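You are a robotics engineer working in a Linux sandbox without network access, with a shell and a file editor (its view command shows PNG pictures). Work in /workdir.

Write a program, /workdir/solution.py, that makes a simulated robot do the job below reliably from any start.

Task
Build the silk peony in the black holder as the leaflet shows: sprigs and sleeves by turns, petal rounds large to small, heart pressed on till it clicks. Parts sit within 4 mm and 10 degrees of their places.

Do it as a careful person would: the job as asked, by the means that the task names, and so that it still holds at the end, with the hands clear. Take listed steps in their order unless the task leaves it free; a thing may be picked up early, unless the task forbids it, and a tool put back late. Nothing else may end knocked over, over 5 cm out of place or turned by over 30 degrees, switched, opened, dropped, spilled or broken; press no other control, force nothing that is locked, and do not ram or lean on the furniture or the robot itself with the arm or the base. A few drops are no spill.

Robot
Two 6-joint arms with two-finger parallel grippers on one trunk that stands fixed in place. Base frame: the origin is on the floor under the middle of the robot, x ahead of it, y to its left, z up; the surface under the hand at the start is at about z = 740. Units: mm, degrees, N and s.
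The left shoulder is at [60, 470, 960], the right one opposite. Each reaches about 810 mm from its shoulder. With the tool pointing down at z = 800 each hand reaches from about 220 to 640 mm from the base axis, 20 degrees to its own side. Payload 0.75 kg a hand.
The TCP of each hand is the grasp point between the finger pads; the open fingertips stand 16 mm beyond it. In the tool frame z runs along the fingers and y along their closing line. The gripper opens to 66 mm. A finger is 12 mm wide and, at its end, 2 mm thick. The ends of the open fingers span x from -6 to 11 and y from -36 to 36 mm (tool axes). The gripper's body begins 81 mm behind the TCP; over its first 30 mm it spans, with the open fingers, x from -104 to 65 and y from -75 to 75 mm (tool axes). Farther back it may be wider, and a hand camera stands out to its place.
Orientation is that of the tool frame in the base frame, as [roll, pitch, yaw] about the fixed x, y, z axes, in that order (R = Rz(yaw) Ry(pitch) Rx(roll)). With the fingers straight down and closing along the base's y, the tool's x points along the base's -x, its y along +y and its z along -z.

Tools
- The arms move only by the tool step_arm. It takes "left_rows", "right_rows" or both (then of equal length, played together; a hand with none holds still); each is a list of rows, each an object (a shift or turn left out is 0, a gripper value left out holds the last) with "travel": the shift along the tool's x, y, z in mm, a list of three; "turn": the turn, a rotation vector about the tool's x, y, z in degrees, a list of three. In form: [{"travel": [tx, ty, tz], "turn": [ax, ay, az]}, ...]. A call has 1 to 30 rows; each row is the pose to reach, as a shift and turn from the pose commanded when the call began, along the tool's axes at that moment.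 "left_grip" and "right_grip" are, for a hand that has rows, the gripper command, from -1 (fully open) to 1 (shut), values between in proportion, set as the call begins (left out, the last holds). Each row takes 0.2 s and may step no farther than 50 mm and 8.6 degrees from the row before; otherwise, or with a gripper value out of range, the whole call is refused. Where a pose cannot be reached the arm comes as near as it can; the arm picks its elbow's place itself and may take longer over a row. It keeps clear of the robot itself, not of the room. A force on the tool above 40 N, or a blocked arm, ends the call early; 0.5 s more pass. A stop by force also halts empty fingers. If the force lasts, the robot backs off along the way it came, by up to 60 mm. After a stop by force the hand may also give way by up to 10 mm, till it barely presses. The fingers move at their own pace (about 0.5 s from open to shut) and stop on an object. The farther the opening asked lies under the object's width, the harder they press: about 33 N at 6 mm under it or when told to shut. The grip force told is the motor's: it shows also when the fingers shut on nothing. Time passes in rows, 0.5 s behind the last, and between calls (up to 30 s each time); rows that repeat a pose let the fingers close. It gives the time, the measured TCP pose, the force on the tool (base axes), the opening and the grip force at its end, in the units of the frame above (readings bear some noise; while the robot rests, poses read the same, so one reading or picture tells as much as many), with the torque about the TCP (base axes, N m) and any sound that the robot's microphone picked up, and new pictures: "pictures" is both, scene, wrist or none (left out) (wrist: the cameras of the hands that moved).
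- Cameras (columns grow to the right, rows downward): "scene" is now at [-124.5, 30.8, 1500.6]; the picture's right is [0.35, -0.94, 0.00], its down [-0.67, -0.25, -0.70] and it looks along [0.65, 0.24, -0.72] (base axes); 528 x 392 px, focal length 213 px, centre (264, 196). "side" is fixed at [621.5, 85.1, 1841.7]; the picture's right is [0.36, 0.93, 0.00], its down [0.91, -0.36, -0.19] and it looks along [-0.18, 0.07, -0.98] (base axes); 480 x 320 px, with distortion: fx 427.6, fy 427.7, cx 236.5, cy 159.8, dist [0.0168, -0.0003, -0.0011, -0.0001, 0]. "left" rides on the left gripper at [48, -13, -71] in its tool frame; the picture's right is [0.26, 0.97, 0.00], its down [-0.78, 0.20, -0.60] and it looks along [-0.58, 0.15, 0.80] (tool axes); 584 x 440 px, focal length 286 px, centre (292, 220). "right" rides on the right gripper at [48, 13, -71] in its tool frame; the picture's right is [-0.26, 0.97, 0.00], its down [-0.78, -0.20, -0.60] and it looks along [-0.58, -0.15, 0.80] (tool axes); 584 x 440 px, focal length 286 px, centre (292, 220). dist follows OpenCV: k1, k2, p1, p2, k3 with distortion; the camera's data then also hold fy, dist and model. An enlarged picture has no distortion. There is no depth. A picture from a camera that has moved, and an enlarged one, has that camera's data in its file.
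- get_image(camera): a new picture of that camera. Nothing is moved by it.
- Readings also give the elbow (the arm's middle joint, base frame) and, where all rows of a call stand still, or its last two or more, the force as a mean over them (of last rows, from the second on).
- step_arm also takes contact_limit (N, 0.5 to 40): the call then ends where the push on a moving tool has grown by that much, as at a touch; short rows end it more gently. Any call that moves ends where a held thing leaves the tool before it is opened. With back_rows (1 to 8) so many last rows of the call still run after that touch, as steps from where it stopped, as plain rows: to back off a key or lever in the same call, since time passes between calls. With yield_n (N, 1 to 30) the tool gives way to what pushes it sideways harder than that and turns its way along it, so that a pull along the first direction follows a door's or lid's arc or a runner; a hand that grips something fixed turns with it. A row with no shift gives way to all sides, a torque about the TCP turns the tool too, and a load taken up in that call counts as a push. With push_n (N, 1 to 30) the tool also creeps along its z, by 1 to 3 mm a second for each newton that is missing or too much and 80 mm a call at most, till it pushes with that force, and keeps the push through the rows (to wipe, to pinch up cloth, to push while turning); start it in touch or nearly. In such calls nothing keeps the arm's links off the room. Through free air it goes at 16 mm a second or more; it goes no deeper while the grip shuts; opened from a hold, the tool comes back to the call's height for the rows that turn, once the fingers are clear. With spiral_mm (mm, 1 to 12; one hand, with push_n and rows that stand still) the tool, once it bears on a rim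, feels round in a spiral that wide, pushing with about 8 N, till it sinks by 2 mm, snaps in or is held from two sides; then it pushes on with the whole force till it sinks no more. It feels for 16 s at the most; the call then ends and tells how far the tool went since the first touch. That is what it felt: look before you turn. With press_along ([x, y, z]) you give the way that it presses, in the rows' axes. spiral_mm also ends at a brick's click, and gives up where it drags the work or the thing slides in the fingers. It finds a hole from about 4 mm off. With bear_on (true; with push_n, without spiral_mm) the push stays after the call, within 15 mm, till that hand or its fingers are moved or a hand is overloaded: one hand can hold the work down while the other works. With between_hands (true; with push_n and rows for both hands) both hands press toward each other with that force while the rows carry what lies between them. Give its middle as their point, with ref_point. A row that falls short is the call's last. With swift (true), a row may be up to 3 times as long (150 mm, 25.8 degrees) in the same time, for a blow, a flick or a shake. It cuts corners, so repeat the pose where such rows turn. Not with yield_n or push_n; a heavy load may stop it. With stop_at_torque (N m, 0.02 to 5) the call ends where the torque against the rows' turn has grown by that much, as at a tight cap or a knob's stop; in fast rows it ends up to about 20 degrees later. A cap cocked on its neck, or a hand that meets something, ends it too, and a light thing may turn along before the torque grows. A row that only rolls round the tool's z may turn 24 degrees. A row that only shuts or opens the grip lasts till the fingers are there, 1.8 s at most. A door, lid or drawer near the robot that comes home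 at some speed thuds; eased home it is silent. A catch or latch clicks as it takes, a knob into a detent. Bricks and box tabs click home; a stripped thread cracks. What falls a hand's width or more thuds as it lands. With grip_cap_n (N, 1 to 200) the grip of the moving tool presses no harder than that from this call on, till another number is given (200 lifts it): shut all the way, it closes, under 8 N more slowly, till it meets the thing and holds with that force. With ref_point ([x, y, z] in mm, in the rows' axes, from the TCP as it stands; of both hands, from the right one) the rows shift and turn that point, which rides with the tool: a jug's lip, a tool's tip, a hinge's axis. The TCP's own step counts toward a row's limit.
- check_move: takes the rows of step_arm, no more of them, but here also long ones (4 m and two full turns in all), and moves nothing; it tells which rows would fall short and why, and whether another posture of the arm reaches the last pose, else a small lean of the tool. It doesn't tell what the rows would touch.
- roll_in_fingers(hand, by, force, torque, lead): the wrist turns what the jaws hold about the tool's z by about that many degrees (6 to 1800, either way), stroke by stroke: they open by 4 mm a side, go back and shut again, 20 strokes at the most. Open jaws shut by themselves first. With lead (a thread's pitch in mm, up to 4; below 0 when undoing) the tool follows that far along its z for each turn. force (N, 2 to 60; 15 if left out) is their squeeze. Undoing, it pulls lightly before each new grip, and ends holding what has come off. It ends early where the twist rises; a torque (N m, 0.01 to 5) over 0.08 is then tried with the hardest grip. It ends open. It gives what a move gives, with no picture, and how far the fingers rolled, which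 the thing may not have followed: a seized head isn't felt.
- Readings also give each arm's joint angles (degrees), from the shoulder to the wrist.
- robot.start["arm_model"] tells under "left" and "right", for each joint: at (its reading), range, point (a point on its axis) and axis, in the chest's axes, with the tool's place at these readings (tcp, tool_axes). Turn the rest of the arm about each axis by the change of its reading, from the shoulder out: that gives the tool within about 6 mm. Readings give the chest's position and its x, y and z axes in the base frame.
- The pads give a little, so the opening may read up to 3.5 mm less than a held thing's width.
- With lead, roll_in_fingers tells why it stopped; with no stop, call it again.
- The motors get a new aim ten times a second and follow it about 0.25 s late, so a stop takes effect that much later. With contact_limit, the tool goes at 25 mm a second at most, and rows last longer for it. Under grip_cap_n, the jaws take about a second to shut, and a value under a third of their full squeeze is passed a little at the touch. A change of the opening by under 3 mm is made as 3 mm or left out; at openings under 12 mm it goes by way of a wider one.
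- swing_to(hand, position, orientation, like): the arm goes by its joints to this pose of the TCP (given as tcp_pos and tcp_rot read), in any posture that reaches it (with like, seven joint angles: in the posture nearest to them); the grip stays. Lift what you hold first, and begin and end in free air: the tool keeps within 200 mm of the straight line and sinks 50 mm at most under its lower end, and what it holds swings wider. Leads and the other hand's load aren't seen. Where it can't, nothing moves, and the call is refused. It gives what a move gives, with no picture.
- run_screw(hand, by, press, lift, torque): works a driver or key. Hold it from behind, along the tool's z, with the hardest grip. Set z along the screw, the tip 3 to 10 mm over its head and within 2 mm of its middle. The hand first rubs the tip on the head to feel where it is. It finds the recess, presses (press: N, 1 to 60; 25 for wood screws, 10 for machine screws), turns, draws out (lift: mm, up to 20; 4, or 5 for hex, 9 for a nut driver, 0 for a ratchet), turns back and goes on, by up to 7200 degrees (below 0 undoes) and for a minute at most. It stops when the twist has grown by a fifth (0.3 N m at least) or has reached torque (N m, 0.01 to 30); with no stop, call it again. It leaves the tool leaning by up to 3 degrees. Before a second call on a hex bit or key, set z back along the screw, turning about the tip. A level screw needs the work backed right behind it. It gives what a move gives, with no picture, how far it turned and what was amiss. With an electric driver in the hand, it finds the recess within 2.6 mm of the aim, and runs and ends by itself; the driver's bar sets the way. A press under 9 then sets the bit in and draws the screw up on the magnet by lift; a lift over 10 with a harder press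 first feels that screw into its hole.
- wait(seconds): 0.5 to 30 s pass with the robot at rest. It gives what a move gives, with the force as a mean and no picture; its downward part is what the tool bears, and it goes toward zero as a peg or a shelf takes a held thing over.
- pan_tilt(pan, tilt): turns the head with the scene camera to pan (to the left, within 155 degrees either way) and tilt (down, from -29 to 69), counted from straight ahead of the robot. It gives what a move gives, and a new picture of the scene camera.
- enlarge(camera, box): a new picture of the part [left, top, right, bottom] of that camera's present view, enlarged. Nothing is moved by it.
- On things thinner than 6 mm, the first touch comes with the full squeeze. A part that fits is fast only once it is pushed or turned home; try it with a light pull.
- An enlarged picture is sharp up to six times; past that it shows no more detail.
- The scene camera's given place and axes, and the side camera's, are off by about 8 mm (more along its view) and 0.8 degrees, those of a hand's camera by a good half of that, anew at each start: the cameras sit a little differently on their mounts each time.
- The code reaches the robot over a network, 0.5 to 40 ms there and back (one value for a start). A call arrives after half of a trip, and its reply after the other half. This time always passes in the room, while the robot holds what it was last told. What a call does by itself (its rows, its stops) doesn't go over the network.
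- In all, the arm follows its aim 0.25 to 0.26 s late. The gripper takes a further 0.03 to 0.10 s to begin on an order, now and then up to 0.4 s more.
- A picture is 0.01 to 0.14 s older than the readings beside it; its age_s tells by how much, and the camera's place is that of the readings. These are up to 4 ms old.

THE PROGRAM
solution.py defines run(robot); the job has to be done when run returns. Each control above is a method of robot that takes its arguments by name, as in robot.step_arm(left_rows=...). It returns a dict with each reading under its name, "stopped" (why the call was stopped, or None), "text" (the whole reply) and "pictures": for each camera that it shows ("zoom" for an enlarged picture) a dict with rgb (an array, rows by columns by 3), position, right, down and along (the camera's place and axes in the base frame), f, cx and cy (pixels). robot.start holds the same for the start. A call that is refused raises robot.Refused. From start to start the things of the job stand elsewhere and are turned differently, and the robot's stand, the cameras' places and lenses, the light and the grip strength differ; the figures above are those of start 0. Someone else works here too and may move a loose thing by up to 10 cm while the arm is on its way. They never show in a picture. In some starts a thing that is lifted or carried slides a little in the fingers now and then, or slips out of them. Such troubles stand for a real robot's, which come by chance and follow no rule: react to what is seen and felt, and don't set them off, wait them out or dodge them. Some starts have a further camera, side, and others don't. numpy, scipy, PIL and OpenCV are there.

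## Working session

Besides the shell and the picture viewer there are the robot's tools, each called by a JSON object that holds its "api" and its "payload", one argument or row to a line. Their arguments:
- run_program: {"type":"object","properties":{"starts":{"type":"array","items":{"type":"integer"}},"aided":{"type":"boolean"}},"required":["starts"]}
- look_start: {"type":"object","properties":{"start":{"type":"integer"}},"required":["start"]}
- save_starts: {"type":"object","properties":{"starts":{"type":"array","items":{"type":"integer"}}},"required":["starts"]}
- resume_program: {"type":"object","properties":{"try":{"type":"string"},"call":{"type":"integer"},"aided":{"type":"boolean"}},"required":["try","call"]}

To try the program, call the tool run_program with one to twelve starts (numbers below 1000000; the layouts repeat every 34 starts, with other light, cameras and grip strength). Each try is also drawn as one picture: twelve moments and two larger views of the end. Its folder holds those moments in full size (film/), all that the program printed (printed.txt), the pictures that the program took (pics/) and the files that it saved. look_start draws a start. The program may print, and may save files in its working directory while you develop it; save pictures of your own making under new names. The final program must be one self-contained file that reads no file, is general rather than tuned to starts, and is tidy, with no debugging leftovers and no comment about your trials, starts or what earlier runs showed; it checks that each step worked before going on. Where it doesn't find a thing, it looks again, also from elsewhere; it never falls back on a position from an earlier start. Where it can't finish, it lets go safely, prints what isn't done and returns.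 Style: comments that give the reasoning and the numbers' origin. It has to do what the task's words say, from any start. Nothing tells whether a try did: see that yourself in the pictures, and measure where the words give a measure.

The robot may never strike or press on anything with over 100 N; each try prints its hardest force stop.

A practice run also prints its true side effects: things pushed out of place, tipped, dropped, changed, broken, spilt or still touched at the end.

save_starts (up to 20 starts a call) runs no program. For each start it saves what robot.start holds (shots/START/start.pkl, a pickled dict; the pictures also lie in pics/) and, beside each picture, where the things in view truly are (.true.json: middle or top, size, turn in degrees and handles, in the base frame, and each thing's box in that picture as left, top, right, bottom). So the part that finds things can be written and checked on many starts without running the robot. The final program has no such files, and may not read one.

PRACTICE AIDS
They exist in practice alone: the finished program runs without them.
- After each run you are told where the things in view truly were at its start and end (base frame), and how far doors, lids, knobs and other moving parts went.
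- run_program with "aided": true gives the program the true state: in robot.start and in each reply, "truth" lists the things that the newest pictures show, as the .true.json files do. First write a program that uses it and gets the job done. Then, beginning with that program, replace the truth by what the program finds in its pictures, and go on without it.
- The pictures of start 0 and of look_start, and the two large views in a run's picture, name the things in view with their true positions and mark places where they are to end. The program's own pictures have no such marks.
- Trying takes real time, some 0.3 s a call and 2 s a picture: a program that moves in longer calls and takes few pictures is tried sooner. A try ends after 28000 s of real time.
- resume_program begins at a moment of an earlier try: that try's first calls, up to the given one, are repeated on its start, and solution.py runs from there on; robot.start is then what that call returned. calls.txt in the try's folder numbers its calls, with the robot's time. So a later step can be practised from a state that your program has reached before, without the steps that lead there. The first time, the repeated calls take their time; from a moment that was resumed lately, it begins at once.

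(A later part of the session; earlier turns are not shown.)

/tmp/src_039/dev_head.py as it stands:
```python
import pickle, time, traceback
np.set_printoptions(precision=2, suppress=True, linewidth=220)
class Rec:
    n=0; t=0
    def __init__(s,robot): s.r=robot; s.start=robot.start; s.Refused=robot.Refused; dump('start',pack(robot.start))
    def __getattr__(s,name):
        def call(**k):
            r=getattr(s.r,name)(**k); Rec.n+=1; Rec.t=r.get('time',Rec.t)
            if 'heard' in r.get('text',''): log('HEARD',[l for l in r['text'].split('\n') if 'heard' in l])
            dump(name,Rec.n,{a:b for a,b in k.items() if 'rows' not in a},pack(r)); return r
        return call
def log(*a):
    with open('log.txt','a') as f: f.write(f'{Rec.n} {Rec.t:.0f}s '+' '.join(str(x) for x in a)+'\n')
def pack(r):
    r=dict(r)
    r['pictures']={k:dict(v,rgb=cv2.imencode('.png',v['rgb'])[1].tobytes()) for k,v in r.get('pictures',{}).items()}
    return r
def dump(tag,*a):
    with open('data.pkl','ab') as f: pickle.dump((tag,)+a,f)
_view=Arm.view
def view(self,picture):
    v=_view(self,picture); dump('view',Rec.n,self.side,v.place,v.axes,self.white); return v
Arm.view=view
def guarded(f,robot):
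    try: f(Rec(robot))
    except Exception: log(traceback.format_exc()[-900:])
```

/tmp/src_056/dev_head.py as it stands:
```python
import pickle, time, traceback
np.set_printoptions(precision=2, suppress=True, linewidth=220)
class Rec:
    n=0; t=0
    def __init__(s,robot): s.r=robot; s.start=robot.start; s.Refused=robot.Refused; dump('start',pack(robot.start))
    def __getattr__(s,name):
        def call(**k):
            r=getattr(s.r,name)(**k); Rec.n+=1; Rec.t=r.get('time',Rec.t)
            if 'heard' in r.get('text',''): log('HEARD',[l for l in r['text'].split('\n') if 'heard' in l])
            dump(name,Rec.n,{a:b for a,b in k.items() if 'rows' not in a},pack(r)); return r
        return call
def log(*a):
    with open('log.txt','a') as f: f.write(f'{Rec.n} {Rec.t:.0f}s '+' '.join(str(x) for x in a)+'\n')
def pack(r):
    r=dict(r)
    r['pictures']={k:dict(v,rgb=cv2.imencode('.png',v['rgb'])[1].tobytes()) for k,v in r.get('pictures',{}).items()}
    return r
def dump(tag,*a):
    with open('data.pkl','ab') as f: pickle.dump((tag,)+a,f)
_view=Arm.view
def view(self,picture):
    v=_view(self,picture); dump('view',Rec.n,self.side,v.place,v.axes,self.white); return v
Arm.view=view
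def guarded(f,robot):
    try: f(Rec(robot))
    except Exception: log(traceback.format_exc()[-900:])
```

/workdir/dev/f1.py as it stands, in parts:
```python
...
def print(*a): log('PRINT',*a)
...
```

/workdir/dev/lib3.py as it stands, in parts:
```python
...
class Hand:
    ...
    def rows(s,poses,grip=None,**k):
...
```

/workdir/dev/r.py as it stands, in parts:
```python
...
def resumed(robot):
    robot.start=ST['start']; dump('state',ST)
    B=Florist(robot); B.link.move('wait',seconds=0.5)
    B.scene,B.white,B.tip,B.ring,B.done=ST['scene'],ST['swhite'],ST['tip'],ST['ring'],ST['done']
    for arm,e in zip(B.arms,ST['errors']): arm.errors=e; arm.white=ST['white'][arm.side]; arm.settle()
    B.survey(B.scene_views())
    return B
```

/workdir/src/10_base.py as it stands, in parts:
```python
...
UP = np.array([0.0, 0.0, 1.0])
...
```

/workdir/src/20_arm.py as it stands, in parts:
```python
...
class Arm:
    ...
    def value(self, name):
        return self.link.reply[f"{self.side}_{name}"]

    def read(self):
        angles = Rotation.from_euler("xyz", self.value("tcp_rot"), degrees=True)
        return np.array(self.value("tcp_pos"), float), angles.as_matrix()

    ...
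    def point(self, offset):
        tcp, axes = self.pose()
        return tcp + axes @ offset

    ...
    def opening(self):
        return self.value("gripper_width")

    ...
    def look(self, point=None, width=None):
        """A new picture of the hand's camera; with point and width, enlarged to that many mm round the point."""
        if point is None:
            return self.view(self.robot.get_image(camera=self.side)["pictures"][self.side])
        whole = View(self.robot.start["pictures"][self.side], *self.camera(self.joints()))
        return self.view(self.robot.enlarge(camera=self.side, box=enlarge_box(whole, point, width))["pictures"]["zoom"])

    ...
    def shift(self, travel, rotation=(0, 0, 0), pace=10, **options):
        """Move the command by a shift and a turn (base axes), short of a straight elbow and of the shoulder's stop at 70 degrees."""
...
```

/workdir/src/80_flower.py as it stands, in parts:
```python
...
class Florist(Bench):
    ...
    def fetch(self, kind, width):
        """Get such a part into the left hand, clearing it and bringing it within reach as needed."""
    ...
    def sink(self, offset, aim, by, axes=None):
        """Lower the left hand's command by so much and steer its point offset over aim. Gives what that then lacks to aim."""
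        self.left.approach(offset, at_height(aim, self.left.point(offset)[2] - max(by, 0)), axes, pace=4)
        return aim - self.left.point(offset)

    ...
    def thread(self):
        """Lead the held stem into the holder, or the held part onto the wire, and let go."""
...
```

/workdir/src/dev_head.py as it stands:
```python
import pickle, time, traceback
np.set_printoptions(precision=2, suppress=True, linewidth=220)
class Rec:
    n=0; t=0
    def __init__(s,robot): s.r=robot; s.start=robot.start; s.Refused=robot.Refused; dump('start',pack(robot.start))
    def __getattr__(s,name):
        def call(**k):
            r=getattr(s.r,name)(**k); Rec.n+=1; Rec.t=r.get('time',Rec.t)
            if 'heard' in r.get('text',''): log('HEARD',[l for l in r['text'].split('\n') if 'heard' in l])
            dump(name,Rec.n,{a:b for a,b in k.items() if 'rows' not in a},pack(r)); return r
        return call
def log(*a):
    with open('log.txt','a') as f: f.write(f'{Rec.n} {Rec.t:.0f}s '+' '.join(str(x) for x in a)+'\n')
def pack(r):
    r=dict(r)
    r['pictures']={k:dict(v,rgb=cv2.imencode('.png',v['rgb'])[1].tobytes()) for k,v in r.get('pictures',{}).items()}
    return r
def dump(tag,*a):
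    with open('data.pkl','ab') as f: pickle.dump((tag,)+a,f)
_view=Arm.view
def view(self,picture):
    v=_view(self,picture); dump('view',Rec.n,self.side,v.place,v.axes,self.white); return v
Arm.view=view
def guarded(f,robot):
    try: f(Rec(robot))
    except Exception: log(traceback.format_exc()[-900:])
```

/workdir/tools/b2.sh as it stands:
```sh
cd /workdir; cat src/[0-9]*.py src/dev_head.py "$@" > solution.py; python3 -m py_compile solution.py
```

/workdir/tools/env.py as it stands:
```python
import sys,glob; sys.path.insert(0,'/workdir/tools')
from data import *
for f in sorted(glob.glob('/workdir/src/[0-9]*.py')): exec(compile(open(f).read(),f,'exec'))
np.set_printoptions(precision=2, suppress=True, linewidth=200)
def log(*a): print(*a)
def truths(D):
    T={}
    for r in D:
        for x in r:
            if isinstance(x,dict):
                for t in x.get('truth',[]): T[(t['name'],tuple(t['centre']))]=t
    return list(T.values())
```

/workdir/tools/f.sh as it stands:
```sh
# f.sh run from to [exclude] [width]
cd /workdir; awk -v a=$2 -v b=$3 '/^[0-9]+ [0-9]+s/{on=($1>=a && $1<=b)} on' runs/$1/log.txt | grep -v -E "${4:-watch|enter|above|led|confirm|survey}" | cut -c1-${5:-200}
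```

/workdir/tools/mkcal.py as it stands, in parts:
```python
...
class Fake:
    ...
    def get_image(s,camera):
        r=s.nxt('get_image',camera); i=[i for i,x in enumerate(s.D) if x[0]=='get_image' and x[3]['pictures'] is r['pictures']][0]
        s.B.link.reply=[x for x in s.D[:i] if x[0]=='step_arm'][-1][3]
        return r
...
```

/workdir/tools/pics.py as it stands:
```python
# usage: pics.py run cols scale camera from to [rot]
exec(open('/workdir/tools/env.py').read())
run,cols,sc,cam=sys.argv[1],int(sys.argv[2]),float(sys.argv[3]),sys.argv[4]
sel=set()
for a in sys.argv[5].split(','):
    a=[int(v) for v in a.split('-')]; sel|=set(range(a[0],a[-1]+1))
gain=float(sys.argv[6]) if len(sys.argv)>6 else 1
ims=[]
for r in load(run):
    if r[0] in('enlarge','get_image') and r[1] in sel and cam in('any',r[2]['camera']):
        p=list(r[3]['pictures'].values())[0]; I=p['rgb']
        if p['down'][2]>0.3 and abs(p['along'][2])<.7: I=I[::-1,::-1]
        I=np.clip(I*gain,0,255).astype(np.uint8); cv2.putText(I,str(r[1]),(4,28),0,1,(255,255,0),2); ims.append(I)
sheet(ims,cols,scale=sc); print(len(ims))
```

View /workdir/view/a.png

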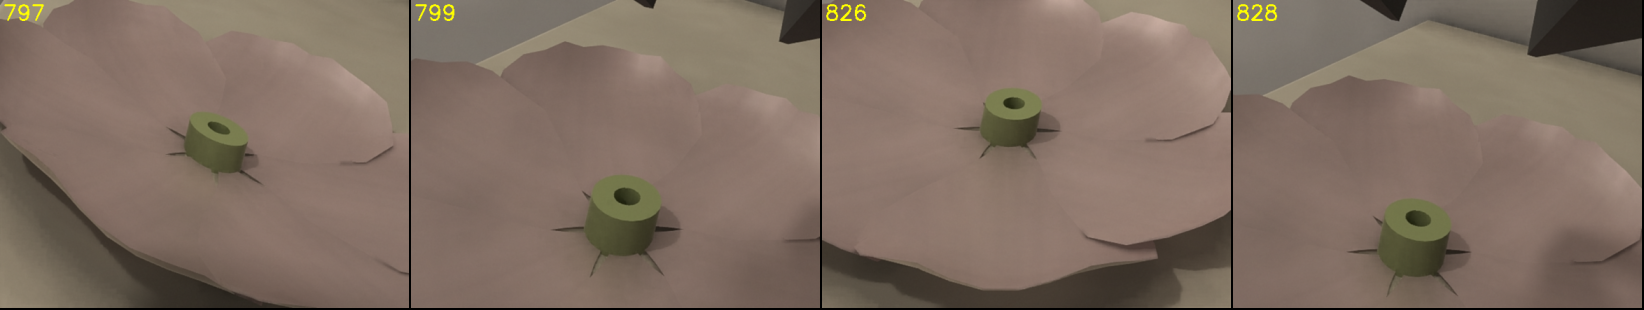

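```bash
cd /workdir; cat > /tmp/c.py <<'E'
import glob,re,collections,numpy as np
C=collections.Counter(); n=0; rows=[]
for d in sorted(glob.glob('/workdir/runs/0[56][0-9]_*')):
    b=int(d.split('/')[-1][:3])
    if b not in (51,55,56,58,63,64): continue
    try: L=open(d+'/log.txt').read().split('\n')
    except: continue
    n+=1; last=None
    for i,l in enumerate(L):
        w=l.split(' ')
        if len(w)<3: continue
        if w[2]=='TROUBLE':
            t=re.sub(r'\d+ mm ','',' '.join(w[3:]))
            if t!=last: C[t]+=1
            last=t
        if w[2]=='gripped':
            last=None; C['grips']+=1
            if L[i-1].split(' ')[2]=='down' and L[i-2].split(' ')[2]=='down': rows.append((d[-12:],' '.join(w[3:8]),L[i-2][:45]))
print(n)
for k,v in C.most_common(): print(v,k)
print(len(rows)); 
for r in rows: print(r)
E
python3 /tmp/c.py | cut -c1-170
```

```text
70
1784 grips
27 the petal round was not gripped
20 the heart did not click
14 the calyx was not gripped
7 the petal round is not where it was
6 the underside of the petal round is not in sight
6 the sprig is not where it was
5 the sprig was not gripped
5 the stamen was not gripped
5 the petal round is not where it was, or stands on its head
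4 the petal round did not go in
4 the sprig did not go in
4 the left arm stopped short: stopped in row 4 (left hand): the held thing left the tool; the commanded pose is now the measured one
4 the petal round cannot be reached
3 the sleeve did not go in
3 the stem did not go in
3 the calyx is not where it was
2 the right arm stopped short: stopped in row 1 (right hand): the force on the tool passed its limit at 40 N (the readings are from after the stop); the commanded pose is
2 the sprig cannot be reached
2 the stamen is not where it was
2 the two views of the stamen disagree
2 the stamen cannot be reached
2 the sleeve cannot be reached
2 the heart did not go in
2 the sprig is not where it was, or stands on its head
1 the heart is not where it was
1 the sleeve was not gripped
1 the petal round did not stay in the fingers
1 the round is not in its place
1 it found no way there; nothing moved
1 the right hand finds no place to watch from
1 the left arm stopped short: stopped in row 23 (left hand): the held thing left the tool; the commanded pose is now the measured one
1 the sleeve is not in its place
1 the sleeve is not in sight
1 the calyx cannot be reached
1 the left arm stopped short: stopped in row 1 (left hand): the held thing left the tool; the commanded pose is now the measured one
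1 the left arm stopped short: stopped in row 2 (left hand): the held thing left the tool; the commanded pose is now the measured one
1 the left arm stopped short: stopped in row 6 (left hand): the held thing left the tool; the commanded pose is now the measured one
1 the right arm stopped short: stopped in row 4 (right hand): the held thing left the tool; the commanded pose is now the measured one
1 the calyx did not go in
1 the left arm stopped short: out of reach
1 the left arm has no free way
1 the underside of the stamen is not in sight
1 the stamen is not where it was, or stands on its head
1 the sleeve is not where it was, or stands on its head
1 the underside of the sleeve is not in sight
1 the underside of the calyx is not in sight
1 the left arm stopped short: stopped in row 1 (left hand): the force on the tool passed its limit at 40 N (the readings are from after the stop); the commanded pose is n
1 the right arm stopped short: stopped in row 5 (right hand): the held thing left the tool; the commanded pose is now the measured one
1 the place for the stem is not in sight
121
('051_start103', '42 mm petal round 39.4', '958 1357s down [0.59 0.38 2.37] [-0.12  0.05 ')
('051_start105', 'sleeve 9.2 -87.21122276960988 40 [-0.64', '486 712s down [ 1.02 -1.71  3.86] [-0.37 -0.2')
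('051_start105', '56 mm petal round 52.2', '862 1211s down [ 1.49 -1.19  4.48] [-0.3   0.')
('051_start105', '42 mm petal round 39.2', '917 1281s down [1.29 1.13 3.32] [ 0.6  -0.23 ')
('051_start106', 'stamen 21.1 -14.372016701571027 34 [-0.57', '1245 1704s down [ 0.72 -0.58  3.28] [-0.08 -0')
('051_start110', 'stamen 21.0 41.5747566042402 18 [-0.31', '1080 1510s down [1.31 0.91 2.81] [ 0.12 -0.59')
('051_start111', 'heart 14.8 -53.912950252492564 24 [-0.41', '1330 1788s down [ 1.3  -0.6   2.26] [-0.58 -0')
('051_start116', '56 mm petal round 52.6', '104 175s down [ 0.68 -1.62  4.41] [0.21 0.09 ')
('051_start130', '56 mm petal round 53.5', '917 1314s down [ 0.53 -0.41  2.65] [ 0.07 -0.')
('051_start133', '56 mm petal round 52.5', '931 1348s down [ 1.05 -0.64  3.8 ] [-0.02 -0.')
('055_start138', 'sleeve 9.5 -83.1420706430623 34 [-0.57', '257 374s down [ 0.17 -1.76  2.74] [ 0.43  0.0')
('055_start141', 'stamen 20.8 -41.98843911964517 24 [-0.42', '1072 1537s down [ 1.12 -1.43  3.53] [-0.21 -0')
('055_start146', 'stamen 19.7 46.04978996894827 37 [-0.6', '1087 1541s down [ 1.09 -0.12  2.48] [ 0.39 -0')
('055_start147', '42 mm petal round 39.2', '1143 1567s down [1.92 0.84 5.23] [ 0.09 -0.18')
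('055_start148', 'sprig 0.0 255.0 18 [-0.31', '457 643s down [0.4  0.35 2.4 ] [-1.   -0.61  ')
('055_start153', 'sleeve 10.0 -64.65852689890879 34 [-0.56', '330 492s down [ 0.81 -0.92  4.25] [-0.01 -0.3')
('056_start154', 'heart 14.7 -30.85192815428696 30 [-0.5', '1226 1733s down [ 0.19 -0.32  3.01] [-0.49  0')
('056_start155', 'sleeve 9.9 -56.92073853992231 18 [-0.31', '550 760s down [ 0.45 -0.88  2.88] [-0.3  -0.2')
('056_start155', '42 mm petal round 37.4', '991 1332s down [-1.03  0.16  3.18] [-0.13 -0.')
('056_start155', 'heart 14.6 -61.07644459972425 18 [-0.33', '1090 1460s down [-0.68 -0.74  3.23] [-0.54  0')
('056_start157', 'stamen 20.5 -33.35561864665751 18 [-0.31', '101 154s down [ 0.89 -1.48  3.41] [ 0.   -0.3')
('056_start157', '42 mm petal round 39.7', '1000 1391s down [0.64 0.48 2.72] [ 0.01 -0.26')
('056_start159', '42 mm petal round 40.5', '981 1366s down [-0.14 -1.24  2.77] [-0.34 -0.')
('056_start159', 'heart 15.0 -85.3309300005245 30 [-0.51', '1090 1509s down [ 0.49 -1.35  3.29] [-0.36 -0')
('056_start160', 'sleeve 9.6 -58.25192660821603 18 [-0.32', '260 372s down [ 1.02 -1.71  2.64] [ 0.36  0.1')
('056_start162', '56 mm petal round 52.8', '934 1331s down [ 1.22 -0.36  2.77] [0.03 0.08')
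('056_start163', '56 mm petal round 53.0', '137 242s down [ 0.93 -1.44  5.01] [0.33 0.02 ')
('056_start163', 'stem 9.5 -97.72089005411873 -30 [-0.87', '173 294s down [ 1.04 -2.05  2.39] [-0.38  0. ')
('056_start163', 'sleeve 9.2 -14.658660911416959 24 [-0.41', '640 912s down [-0.08 -0.04  2.68] [-0.72 -0.3')
('056_start163', 'stamen 20.7 19.0297811188753 24 [-0.4', '1187 1619s down [ 0.73 -0.42  2.81] [-0.08 -0')
('056_start163', 'heart 14.6 -14.658660911416959 24 [-0.41', '1292 1763s down [ 1.66 -0.82  5.27] [ 0.22  0')
('056_start170', '42 mm petal round 40.2', '129 190s down [ 1.25 -1.12  3.43] [-0.08 -0.5')
('056_start187', 'stamen 19.6 -67.50665373206915 34 [-0.57', '1007 1454s down [-0.59 -1.74  4.16] [-0.38 -0')
('058_start156', 'calyx 11.7 18.377185476390746 24 [-0.42', '570 795s down [-2.21 -0.77 -1.12] [ 0.16 -0.5')
('058_start156', 'calyx 12.2 -43.94374148256534 24 [-0.43', '608 843s down [-1.84  3.73 -2.19] [-0.63 -0.3')
('058_start161', 'sprig 13.6 308.0 30 [-0.52', '346 497s down [-1.47  2.94 -1.02] [-0.51 -0.9')
('058_start161', 'sprig 13.0 281.0 34 [-0.57', '665 961s down [-3.36  1.12 -1.63] [-0.49 -1.7')
('058_start161', 'calyx 11.6 22.81526880614389 18 [-0.34', '820 1172s down [-2.82 -1.23 -0.8 ] [ 0.03 -0.')
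('058_start161', 'calyx 0.0 -29.71507165059778 30 [-0.53', '856 1217s down [-3.59  4.43 -2.35] [-0.67 -0.')
('058_start161', 'calyx 0.6 -45.937351733219174 30 [-0.51', '1017 1472s down [ -3.96   2.28 -14.82] [-1.2 ')
('058_start161', 'calyx 0.0 -30.877195000658787 30 [-0.53', '1057 1512s down [-2.15  4.46 -2.38] [-1.05 -0')
('058_start164', 'calyx 12.0 24.639097359016066 18 [-0.32', '575 816s down [-3.62 -1.65 -1.48] [ 0.25 -0.7')
('058_start164', 'calyx 0.8 -16.07405438829199 37 [-0.62', '643 890s down [-3.39  2.99 -1.89] [-0.87 -0.7')
('058_start164', 'calyx 12.0 -46.41752495757636 34 [-0.58', '723 966s down [-2.75  2.21 -2.27] [-0.32 -0.2')
('058_start164', '122 mm petal round 0.0', '781 1044s down [-2.85  0.26 -1.22] [-0.18 -0.')
('058_start164', '122 mm petal round 12.0', '824 1081s down [-4.1   0.23 -1.47] [ 0.05 -0.')
('058_start164', '112 mm petal round 12.0', '879 1159s down [-3.02  1.16 -0.64] [-0.16 -0.')
('058_start164', '98 mm petal round 11.6', '932 1229s down [-4.19  0.21 -1.04] [-0.13 -0.')
('058_start164', '84 mm petal round 11.6', '988 1305s down [-3.3   1.74 -1.15] [-0.15 -0.')
('058_start164', '70 mm petal round 0.0', '1075 1418s down [-1.74  1.93 -0.78] [-0.36 -0')
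('058_start164', '70 mm petal round 0.0', '1118 1456s down [-2.01  1.87 -0.91] [-0.71 -0')
('058_start164', '70 mm petal round 0.0', '1161 1496s down [-2.23  2.93 -1.  ] [-0.55 -0')
('058_start164', '70 mm petal round 0.0', '1204 1534s down [-2.23  3.88 -1.35] [-0.66 -0')
('058_start164', 'heart 14.4 -67.68587112433212 34 [-0.57', '1411 1810s down [ 0.2  -0.33  2.84] [ 0.31 -0')
('058_start165', 'sprig 14.1 242.0 18 [-0.31', '205 305s down [-1.68  3.24  0.63] [-1.21 -1.0')
('058_start165', 'calyx 0.0 -29.381877636190872 18 [-0.35', '688 975s down [-1.77  2.47 -1.16] [-0.1   0.1')
('058_start165', 'calyx 8.5 -60.49697616893477 18 [-0.35', '728 1013s down [-1.39  1.81 -1.1 ] [-0.14  0.')
('058_start165', '122 mm petal round 0.0', '821 1124s down [-3.42 -0.06 -1.3 ] [-0.24 -0.')
('058_start165', '122 mm petal round 0.0', '864 1161s down [-4.03  0.41 -1.47] [ 0.01 -0.')
('058_start165', '122 mm petal round 12.6', '907 1198s down [-3.68  0.92 -1.17] [ 0.06 -0.')
('058_start165', 'stamen 0.0 0.18612600093020235 18 [-0.45', '1313 1752s down [-1.06  2.34 -3.65] [-0.24  0')
('058_start166', 'calyx 12.0 -38.71328770434894 18 [-0.34', '107 161s down [-2.51  2.15 -1.88] [-0.26 -0.5')
('058_start166', 'sprig 13.2 252.0 18 [-0.32', '338 485s down [-1.71  3.69 -2.93] [-1.15 -0.4')
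('058_start166', 'calyx 11.5 -99.09116445743798 40 [-0.65', '615 869s down [-4.13  1.94 -2.81] [-0.54 -1.0')
('058_start166', '70 mm petal round 0.0', '873 1221s down [-1.92  1.4  -1.22] [-0.22 -0.')
('058_start168', 'calyx 12.0 -62.6703938358367 40 [-0.65', '635 952s down [-2.8   2.94 -1.86] [-0.95 -0.2')
('058_start168', '70 mm petal round 0.0', '909 1354s down [-1.29  2.27 -2.3 ] [-0.24 -0.')
('058_start168', '70 mm petal round 0.0', '950 1400s down [-2.09  2.66 -2.35] [-0.24 -0.')
('058_start168', '70 mm petal round 3.2', '987 1441s down [-1.69  2.44 -2.54] [-0.35 -0.')
('058_start169', 'calyx 11.6 31.61171801943907 18 [-0.34', '639 904s down [-2.16 -1.29 -1.25] [ 0.43 -0.6')
('058_start169', 'calyx 11.4 -51.74127050616028 30 [-0.52', '677 951s down [-1.89  2.31 -1.91] [-0.52 -0.2')
('058_start171', 'sprig 0.0 282.0 24 [-0.41', '429 623s down [-1.28  2.22 -1.2 ] [-1.17 -0.7')
('058_start171', 'calyx 11.5 22.737574382147002 18 [-0.32', '633 885s down [-2.73 -1.04 -1.  ] [ 0.18 -0.1')
('058_start171', 'calyx 12.0 -53.71588228465705 18 [-0.33', '671 931s down [-1.11  2.05 -0.9 ] [-0.41 -0.4')
('058_start172', 'calyx 11.8 22.130229095971472 18 [-0.35', '575 837s down [-2.99 -1.48 -1.39] [-0.04 -0.2')
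('058_start172', 'calyx 12.3 -73.59207702528384 34 [-0.57', '646 918s down [-2.64  3.45 -1.63] [-0.68 -0.5')
('058_start173', 'sprig 13.8 309.0 34 [-0.56', '429 611s down [-2.29  3.73 -2.22] [-0.63 -0.5')
('058_start173', 'calyx 9.6 34.81822112349595 18 [-0.34', '660 889s down [-2.78 -2.17 -2.41] [ 0.47 -0.4')
('058_start173', 'calyx 11.4 34.59071329251834 18 [-0.33', '702 928s down [-4.43 -2.99 -2.53] [ 0.68 -0.8')
('058_start173', 'calyx 11.5 -56.09983211852697 40 [-0.67', '758 996s down [-2.37  4.63 -3.35] [-0.65 -0.8')
('058_start173', '122 mm petal round 12.3', '822 1073s down [-2.86 -0.01 -0.76] [ 0.07 -0.')
('058_start173', '70 mm petal round 0.0', '1038 1347s down [-2.12  1.88 -0.76] [0.13 0.1')
('058_start173', '70 mm petal round 12.4', '1075 1387s down [-3.49  2.78 -1.4 ] [-0.96 -2')
('058_start173', 'heart 14.7 -61.86362065179689 24 [-0.43', '1282 1678s down [-0.05 -0.06  2.32] [ 0.03  0')
('058_start174', 'sleeve 9.4 -112.78389345834682 24 [-0.4', '434 635s down [-3.79  4.38  2.37] [-0.98 -1.8')
('058_start174', 'calyx 12.2 21.820475420474683 18 [-0.33', '671 955s down [-3.75 -2.41 -1.28] [ 0.55 -0.8')
('058_start174', 'calyx 0.0 -15.066134473443611 30 [-0.51', '710 1004s down [-2.47  3.54 -2.06] [-0.77 -1.')
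('058_start174', 'calyx 0.0 -179.18906924027175 -25 [', '754 1051s down [-2.16  3.09 -2.38] [-0.58 -0.')
('058_start174', 'calyx 0.0 -163.95671520806917 -25 [', '794 1096s down [-1.76  2.56 -2.27] [-0.91 -0.')
('058_start174', '70 mm petal round 0.0', '1133 1546s down [-1.78  2.48 -2.39] [-0.08 -0')
('058_start174', 'heart 14.0 42.20031139910196 10 [-0.16', '1375 1873s down [-2.55 -1.85  0.07] [ 0.32 -0')
('058_start175', 'sleeve 9.4 91.51862938205554 18 [-0.31', '479 691s down [-2.35 -1.6   0.08] [ 0.56  0.1')
('058_start175', 'calyx 12.3 -6.312899406150009 18 [-0.33', '573 814s down [-4.18 -2.64 -1.75] [-0.12 -1.5')
('058_start175', 'calyx 12.3 -58.01974651816175 24 [-0.42', '608 859s down [-2.5   3.77 -2.1 ] [-0.42 -0.2')
('058_start175', '122 mm petal round 0.0', '678 948s down [-5.95  0.01 -3.47] [ 0.16 -1.2')
('058_start175', '122 mm petal round 0.0', '718 985s down [-4.31 -0.03 -3.07] [-0.08 -1.1')
('058_start175', '122 mm petal round 0.0', '760 1024s down [-4.68 -0.28 -2.73] [ 0.12 -0.')
('058_start175', '122 mm petal round 9.5', '801 1062s down [-5.28  0.08 -2.72] [-0.01 -1.')
('058_start175', '84 mm petal round 11.6', '977 1295s down [-4.63  1.55 -1.65] [-0.17 -0.')
('058_start175', '84 mm petal round 11.8', '1021 1335s down [-3.67  1.76 -1.65] [-0.1  -0')
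('063_start211', '56 mm petal round 51.8', '131 199s down [ 0.94 -2.33  7.7 ] [0.38 0.65 ')
('063_start212', '56 mm petal round 54.3', '961 1388s down [ 0.31 -2.09  3.24] [-2.21 -1.')
('063_start214', 'sleeve 9.9 -53.52857766259537 34 [-0.56', '359 537s down [-0.29 -0.14  2.54] [-0.48 -0.1')
('063_start218', '56 mm petal round 52.6', '105 167s down [ 0.47 -0.43  2.93] [-0.2  -0.0')
('063_start218', 'sleeve 9.7 30.224883239218045 18 [-0.31', '476 724s down [1.59 0.38 2.54] [ 0.46 -0.21 -')
('063_start219', 'stamen 19.5 72.44192221301263 0 [-0.99', '1039 1472s down [0.8  0.1  3.07] [-0.07  0.1 ')
('063_start219', 'stamen 19.9 -29.201616233360497 0 [-1.', '1123 1580s down [-0.84  0.31  2.46] [-0.13  0')
('063_start220', 'sleeve 9.4 -62.97159075293783 18 [-0.32', '285 424s down [ 0.25 -0.69  2.72] [-0.3  -0.1')
('063_start221', 'stamen 19.8 -67.44382605116168 34 [-0.56', '1100 1538s down [ 0.42 -1.99  5.27] [-0.5  -0')
('064_start247', 'sprig 13.6 277.0 34 [-0.56', '323 438s down [ 0.05 -0.9   2.51] [-0.48  0.0')
('064_start253', 'stamen 19.6 -25.617435490301286 0 [-0.98', '1280 1754s down [-0.78 -1.12  2.86] [-0.33 -0')
('064_start256', 'sleeve 9.6 1.0409953360709139 37 [-0.6', '671 957s down [ 0.4  -1.53  4.93] [-0.    0.1')
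('064_start257', 'heart 14.5 -57.89051738835525 15 [-0.99', '1860 2289s down [ 1.09 -1.04  3.47] [0.18 0.1')
('064_start257', 'heart 14.5 -57.20620305358077 15 [-0.99', '1966 2398s down [ 0.68 -0.08  2.46] [ 0.08 -0')
('064_start257', 'heart 14.5 -57.05956873822083 15 [-0.99', '2165 2606s down [ 0.59 -0.53  3.64] [-0.19 -0')
('064_start259', 'sleeve 9.7 -55.36708141759369 18 [-0.31', '529 794s down [ 0.89 -2.49  3.46] [-0.71 -0.4')
('064_start265', '56 mm petal round 52.5', '968 1349s down [ 0.52 -0.6   2.33] [-0.2  -0.')
('064_start265', '42 mm petal round 38.5', '1020 1418s down [0.6  0.82 3.07] [-0.23 -0.37')
('064_start265', 'stamen 3.7 0.758960831878511 30 [-0.51', '1123 1566s down [ 0.32 -1.51  3.55] [-0.84  0')
('064_start267', '42 mm petal round 39.4', '81 132s down [ 1.66 -0.5   2.87] [-0.39 -0.61')
('064_start267', '122 mm petal round 12.2', '708 1037s down [-0.49 -0.29  2.37] [-0.17  0.')
```

```bash
cd /workdir; cat /tmp/pr.py 2>/dev/null | head -30; sh tools/f.sh 064_start257 1074 1160 'watch|above|travel|survey' 150 | head -60; grep -h -A0 "gripped heart" runs/064_start257/log.txt | cut -c1-120
```

```text
import re,glob,sys,numpy as np
v=lambda s,k=0:np.array(re.findall(r'\[(.*?)\]',s)[k].replace(',',' ').split(),float)
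for f in sorted(sum((glob.glob(f'/workdir/runs/{b}*/log.txt') for b in sys.argv[1:]),[])):
    L=open(f).read().split('\n'); cur=[]; g=''
    for l in L:
        if 'gripped heart' in l: g=' '.join(l.split()[4:7:2])
        if 's press ' in l: cur.append((v(l)[2],v(l,1)[2],l))
        if 'snap' in l: cur.append('SNAP')
        if ('s eased' in l or 'TROUBLE' in l) and cur:
            c=[x for x in cur if x!='SNAP']; z=np.array([x[0] for x in c]); F=np.array([x[1] for x in c])
            base=np.median(z[(F>7)&(F<16)]) if ((F>7)&(F<16)).any() else z[-1]
            k=np.argmax(z>base+1.5) if (z>base+1.5).any() else -1
            print(f[14:26],g,'SNAP' if 'SNAP' in cur else '----','n',len(c),'z',base.round(1),z[-1],'Fmax',F.max(),'slip at',(F[max(0,k-3):k+1].max(),) if k>=0 else ''); cur=[]
1076 1472s confirm ('stamen', 0) 21.0
1081 1482s outline heart [363.23 -76.36 753.22] [-0.01  0.01  1.  ] 0.15312627883615368
1081 1482s inspect heart [363.23 -76.36 753.22] [ 1.16 -0.71 -2.78] 0.15312627883615368
1089 1490s down [-0.79  0.62 -0.35] [-0.08  0.14 -0.07] [3.5 4.  2.7 3.4 3.3 2.8 3.2 4.1]
1090 1490s gripped heart 14.2 -61.030829211009156 18 [-0.32 -0.   -0.95] [ 9.67 -0.   25.35]
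1101 1507s sight heart mouth [-0.05  0.69 -0.19] 0.55 end [ 1.45 -1.1  -1.1 ] 0.02
1120 1523s enter [-0.19 -0.29  1.29] [-6.4, 5.0, -1.1]
1121 1524s enter [-1.76  1.48  0.84] [-0.2, -0.1, 4.1]
1122 1525s enter [-0.89  0.3   5.92] [3.5, -3.8, 4.1]
1122 1525s led 1.4261580334801405 [-0.84 -0.39  5.92]
1123 1526s press [-0.77 -0.31  6.34] [-1.1, 1.6, 0.8] -4 [-0.53 -0.45  0.03]
1124 1526s press [-0.16  0.26  6.72] [-2.4, 3.8, 3.4] -6 [-0.47 -0.38  0.03]
1125 1527s press [ 0.75 -0.31  7.19] [-7.1, 7.9, 2.7] -8 [-0.21 -0.08  0.06]
1126 1528s press [ 0.45 -0.01  7.29] [-6.3, 6.5, 7.9] -10 [-0.21 -0.08  0.06]
1127 1528s press [-0.55  0.89  7.29] [-7.1, 7.1, 7.6] -13 [-0.21 -0.08  0.07]
1128 1529s press [-1.29  0.34  7.43] [-4.3, 5.3, 9.4] -15 [-0.06 -0.34  0.06]
1129 1530s press [-1.71  0.88  7.45] [3.2, -2.6, 16.5] -18 [-0.12 -0.41 -0.05]
1130 1531s press [-1.14  1.58  7.43] [-0.8, -0.4, 14.5] -20 [-0.32 -0.34 -0.43]
1131 1531s press [-0.82  1.33  7.62] [7.0, -7.2, 22.3] -23 [-0.4  -0.3  -0.06]
1132 1532s press [-0.68  0.98  8.12] [6.3, -5.4, 21.4] -25 [-0.48 -0.26  0.2 ]
1133 1533s press [0.09 0.6  9.2 ] [5.1, -4.0, 21.3] -26 [-0.35 -0.1   0.2 ]
1134 1534s press [ 0.71 -1.65 12.76] [3.2, -1.5, 19.1] -25 [0.46 0.26 0.16]
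1135 1534s press [ 0.32 -1.39 12.97] [3.4, -2.3, 22.1] -27 [ 0.4   0.06 -0.02]
1136 1535s press [-2.33  1.44 13.18] [6.7, -6.7, 27.6] -29 [-0.39 -0.71 -0.04]
1137 1536s press [-1.32  1.37 13.61] [2.5, -3.3, 25.2] -32 [-0.47 -0.51 -0.01]
1138 1537s press [-0.35  0.54 13.77] [1.2, -1.0, 26.9] -34 [-0.28 -0.29  0.11]
1139 1537s press [-0.13  0.63 13.8 ] [3.5, -2.7, 30.3] -36 [-0.27 -0.27 -0.19]
1140 1538s press [ 0.69  1.62 14.06] [2.6, -3.6, 30.9] -39 [-0.48 -0.08 -0.3 ]
1141 1539s press [-0.6  -0.36 14.11] [0.5, 0.1, 31.4] -41 [-0.07 -0.35  0.28]
1142 1540s press [ 0.1   0.14 13.94] [-2.2, 1.4, 31.5] -44 [-0.34 -0.06 -0.26]
1143 1540s press [-0.55 -0.57 14.09] [-0.1, 0.6, 34.1] -46 [-0.28 -0.15  0.18]
1144 1541s press [-0.16 -1.46 14.31] [-10.0, 10.2, 29.1] -48 [ 0.05 -0.06  0.37]
1145 1542s press [ 0.39  0.38 14.23] [-1.9, 1.8, 35.2] -51 [-0.01 -0.13  0.06]
1146 1543s press [ 0.1   1.65 14.39] [-4.9, 3.1, 36.3] -53 [-0.27 -0.41 -0.37]
1147 1543s press [-0.31  1.46 14.47] [-8.2, 7.2, 35.7] -56 [-0.27 -0.43 -0.07]
1148 1547s eased [ 1.73 -0.96 12.  ] [-5.4, 3.8, -6.3] [ 0.06  0.4  -0.39]
1154 1550s pulled [ 0.15  0.93 -3.39] -0.0037398816936488055
1155 1550s TROUBLE the heart did not click
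1090 1490s gripped heart 14.2 -61.030829211009156 18 [-0.32 -0.   -0.95] [ 9.67 -0.   25.35]
--
1193 1592s gripped heart 14.5 -57.46212443192519 18 [-0.31  0.   -0.95] [ 7.25 -0.   25.35]
--
1289 1693s gripped heart 14.5 -73.79301889463525 15 [-1.  -0.   0.1] [14.79  0.   12.38]
--
1394 1800s gripped heart 14.8 -59.458987533069624 15 [-0.99  0.    0.11] [14.88  0.   12.38]
--
1495 1904s gripped heart 14.5 -58.621463522262566 15 [-0.99 -0.    0.13] [14.9  0.  11.4]
--
1588 2001s gripped heart 14.5 -59.66049260477338 15 [-0.99 -0.    0.11] [16.11  0.   12.14]
--
1675 2095s gripped heart 14.5 -58.24953637573024 15 [-1.   -0.    0.09] [14.74  0.   11.42]
--
1768 2193s gripped heart 14.8 -58.74976304556539 15 [-1.   -0.    0.09] [15.42  0.   12.88]
--
1868 2297s gripped heart 14.5 -57.89051738835525 15 [-0.99  0.    0.13] [12.22 -0.   11.25]
--
1974 2407s gripped heart 14.5 -57.20620305358077 15 [-0.99 -0.    0.13] [14.92  0.   10.58]
--
2069 2507s gripped heart 14.5 -57.39686239186109 15 [-0.99 -0.    0.13] [13.51  0.    9.91]
--
2173 2614s gripped heart 14.5 -57.05956873822083 15 [-0.99 -0.    0.13] [13.7  -0.   12.42]
```

```bash
cd /workdir; sed -n '1,3p;1120,1124p' runs/064_start257/calls.txt | cut -c1-330; ls runs/064_start257 | head; ls dev; python3 tools/pics.py 064_start257 4 0.7 any 1077-1155
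```

```text
1 1.2 s pan_tilt
2 3.7 s step_arm
3 7.7 s step_arm
1120 1523.3 s step_arm
1121 1524.0 s step_arm
1122 1524.8 s step_arm
1123 1525.5 s step_arm
1124 1526.2 s step_arm
calls.txt
data.pkl
film
film.png
log.txt
pics
printed.txt
solution.py
calfit.py
calfit2.py
e1.py
e10.py
e11.py
e12.py
e13.py
e14.py
e15.py
e16.py
e17.py
e18.py
e2.py
e3.py
e4.py
e5.py
e6.py
e7.py
e8.py
e9.py
f1.py
f2.py
f3.py
kin.py
lib0.py
lib1.py
lib2.py
lib3.py
r.py
r1.py
r2.py
r3.py
x1.py
7
```

View /workdir/view/a.png

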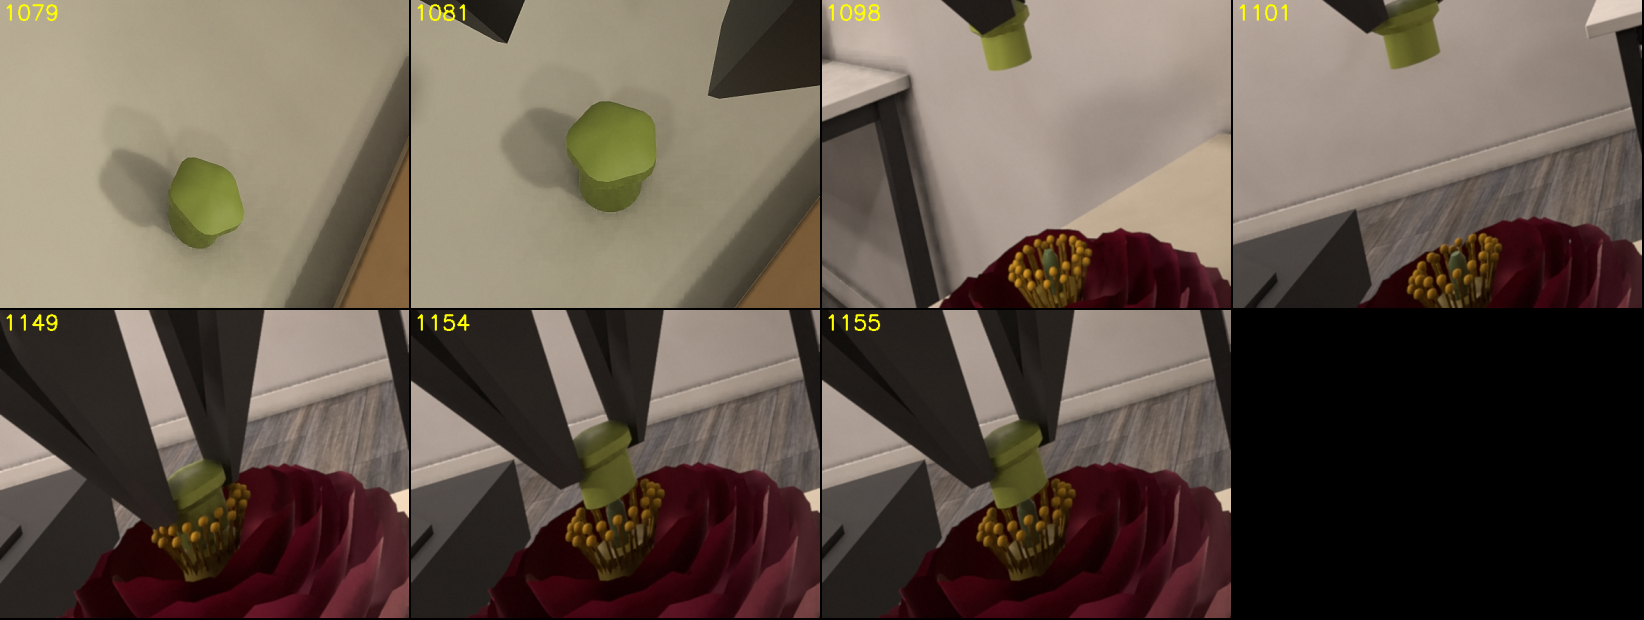

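```bash
cd /workdir; tail -n 45 dev/e18.py | cut -c1-220; echo ------; grep -l -i "dome\|heart" dev/e*.py
```

```text
def main(robot):
    B=resumed(robot); arm=B.left; R=B.right
    def shot(tag=None):
        R.look(B.tip+5*UP,50)
        if tag: log(tag,[(t['name'],t['centre'],t['tilt']) for t in robot.get_image(camera='right').get('truth',[]) if t['name'] in('flower heart','stamen ring','flower stem')])
    let=B.let_go
    def let_go(away):
        if B.done<17: return let(away)
        aim,axes=B.last_entry; foot=B.held[2].foot
        az=55; ax=lean(az,72); eye=B.tip+25*UP-190*heading(az)
        q=R.solve(eye-ax@R.camera_on_hand(R.errors)[0],ax); B.travel(R,q); R.approach(np.zeros(3),*true_chain('right',q,R.errors)[:2])
        shot('before')
        for count in range(34):
            lack=B.sink(foot,aim,2.5)
            log('press',lack,arm.value('wrist_force'),round(arm.command[0][2]-arm.read()[0][2],1),arm.opening())
            if count%3==2: shot()
            if norm(arm.value('wrist_force'))>37 or 'click' in B.link.reply['text']: break
        shot('pressed')
        for count in range(30):
            lack=B.sink(foot,aim,0) if False else arm.approach(foot,at_height(aim,arm.point(foot)[2]+4))
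            lack=aim-arm.point(foot)
            log('ease',lack,arm.value('wrist_force'),round(arm.command[0][2]-arm.read()[0][2],1))
            if lack[2]<2: break
        shot('pulled')
    B.let_go=let_go
    B.fetch('heart',0); B.thread()
def run(robot): guarded(main,robot)
------
dev/e14.py
dev/e16.py
dev/e17.py
dev/e18.py
```

```bash
cd /workdir; python3 tools/state.py 064_start257 16; cat > dev/e19.py <<'E'
MODE='fast'
def main(robot):
    B=resumed(robot); arm=B.left; R=B.right
    def shot(tag):
        R.look(B.tip+5*UP,50)
        log(tag,[(t['name'],t.get('centre'),t.get('tilt')) for t in robot.get_image(camera='right').get('truth',[]) if t['name'] in('flower heart','flower stem')])
    def step(foot,aim,axes,by=2.5):
        lack=B.sink(foot,aim,by,axes); log('press',lack,arm.value('wrist_force'),round(arm.command[0][2]-arm.read()[0][2]),arm.opening(),arm.value('grip_force')); return lack
    def press(foot,aim,axes):
        tcp,turned=arm.command
        if MODE=='fast':
            while arm.value('wrist_force')[2]<13: step(foot,aim,axes)
            shot('loaded')
            arm.shift(-24*UP,pace=30); log('shove',aim-arm.point(foot),arm.value('wrist_force'),arm.opening())
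            shot('pressed')
        raise SystemError
    B.press=press
    B.fetch('heart',0); B.thread()
def run(robot): guarded(main,robot)
E
sh tools/b2.sh dev/r.py dev/e19.py
```

```text
(no output)
```

{"api": "resume_program", "payload": {
  "try": "064_start257",
  "call": 1076,
  "aided": true
}}

```text
start 257: the program ran to its end; ended at 1539 s after 63 calls; force stops 0; side effects: peony stamens is still touched; peony heart is still touched; picture: runs/065_start257/film.png
truly, at the start (base frame, mm): stem holder middle [411.0, 140.0, 760.0], turned 101.0 degrees; flower stem middle [308.0, 264.0, 757.0], turned 179.0 degrees; leaf sprig middle [409.0, -158.0, 746.0], turned -90.0 degrees; stem sleeve middle [271.0, 146.0, 751.0], turned -22.0 degrees; leaf sprig middle [464.0, -156.0, 746.0], turned -96.0 degrees; stem sleeve middle [314.0, -50.0, 759.0], turned -90.0 degrees; leaf sprig middle [527.0, -124.0, 746.0], turned -85.0 degrees; stem sleeve middle [356.0, -204.0, 751.0], turned 167.0 degrees; calyx middle [592.0, 95.0, 746.0], turned -76.0 degrees; petal round middle [650.0, 431.0, 747.0], turned -99.0 degrees; petal round middle [443.0, 335.0, 751.0], turned -39.0 degrees; petal round middle [351.0, 506.0, 754.0], turned -8.0 degrees; petal round middle [582.0, 282.0, 754.0], turned 3.0 degrees; petal round middle [589.0, 8.0, 753.0], turned -3.0 degrees; petal round middle [393.0, 0.0, 752.0], turned 127.0 degrees; petal round middle [494.0, 37.0, 750.0], turned 67.0 degrees
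truly, at the end (base frame, mm): stem holder middle [411.0, 140.0, 760.0], turned 101.0 degrees; flower stem middle [413.0, 137.0, 868.0], turned -97.0 degrees; leaf sprig middle [412.0, 139.0, 817.0], turned -92.0 degrees; stem sleeve middle [413.0, 138.0, 831.0], turned 32.0 degrees; leaf sprig middle [413.0, 138.0, 848.0], turned -18.0 degrees; leaf sprig middle [413.0, 137.0, 879.0], turned -159.0 degrees; stem sleeve middle [414.0, 136.0, 893.0], turned 175.0 degrees; calyx middle [415.0, 136.0, 910.0], turned -66.0 degrees; petal round middle [414.0, 136.0, 922.0], turned -141.0 degrees; petal round middle [415.0, 135.0, 935.0], turned -66.0 degrees; petal round middle [415.0, 135.0, 944.0], turned -18.0 degrees; petal round middle [415.0, 135.0, 952.0], turned -21.0 degrees; petal round middle [416.0, 135.0, 959.0], turned -146.0 degrees; petal round middle [415.0, 135.0, 965.0], turned 64.0 degrees; petal round middle [416.0, 135.0, 970.0], turned 64.0 degrees; stamen ring middle [416.0, 135.0, 976.0], turned -106.0 degrees
```

```bash
cd /workdir; sh tools/f.sh 065_start257 15 100 'watch|above|travel|survey' 220 | head -30
```

```text
18 1496s outline heart [363.17 -76.41 753.5 ] [-0.    0.01  1.  ] 0.15370656238665664
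18 1496s inspect heart [363.17 -76.41 753.5 ] [ 1.09 -0.76 -2.5 ] 0.15370656238665664
26 1504s down [-0.57  0.4  -0.1 ] [-0.3  -0.1   0.02] [3.9 3.2 4.4 3.8 4.  3.5 3.6 3.5]
27 1504s gripped heart 14.0 -61.030829063523896 18 [-0.32 -0.   -0.95] [ 8.34 -0.   25.45]
38 1521s sight heart mouth [-0.31  0.46  0.05] 0.41 end [ 0.35 -0.59 -0.98] 0.03
49 1532s enter [-0.24 -0.22  0.04] [1.4, -2.6, 5.3]
50 1533s enter [-0.42 -0.35  2.65] [1.0, -2.2, 5.6]
51 1533s enter [-0.9  -0.12  4.34] [2.3, -2.0, 5.3]
51 1533s led 1.0908639382428014 [-0.59 -0.58  4.34]
52 1534s press [-0.11 -1.77  7.22] [-7.6, 7.7, 0.4] 2 14.2 31.1
53 1535s press [ 0.76 -0.37  7.3 ] [-5.1, 4.8, 5.6] -1 14.2 31.5
54 1536s press [-0.2   0.08  7.32] [-6.3, 6.3, 5.8] -3 14.2 31.4
55 1536s press [-0.94  1.15  7.37] [-3.8, 2.5, 8.4] -6 14.2 30.5
56 1537s press [-0.68  1.62  7.49] [-1.2, 1.7, 11.7] -8 14.2 30.9
57 1538s press [-0.8   0.77  7.63] [-4.3, 4.9, 10.4] -11 14.2 31.0
58 1538s press [-1.13  1.02  7.64] [5.3, -3.8, 18.9] -13 14.2 30.6
60 1538s loaded [('flower stem', [411.0, 139.0, 868.0], 0)]
61 1539s HEARD ['heard: snap']
61 1539s shove [-5.56  5.19 13.45] [9.7, -7.5, 34.6] 14.8
63 1539s pressed [('flower stem', [413.0, 137.0, 868.0], 2)]
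63 1539s Traceback (most recent call last):
  File "solution.py", line 1743, in guarded
    try: f(Rec(robot))
         ~^^^^^^^^^^^^
  File "solution.py", line 1772, in main
    B.fetch('heart',0); B.thread()
                        ~~~~~~~~^^
  File "solution.py", line 1590, in thread
    self.press(grasp.foot, aim, axes)
    ~~~~~~~~~~^^^^^^^^^^^^^^^^^^^^^^^
```

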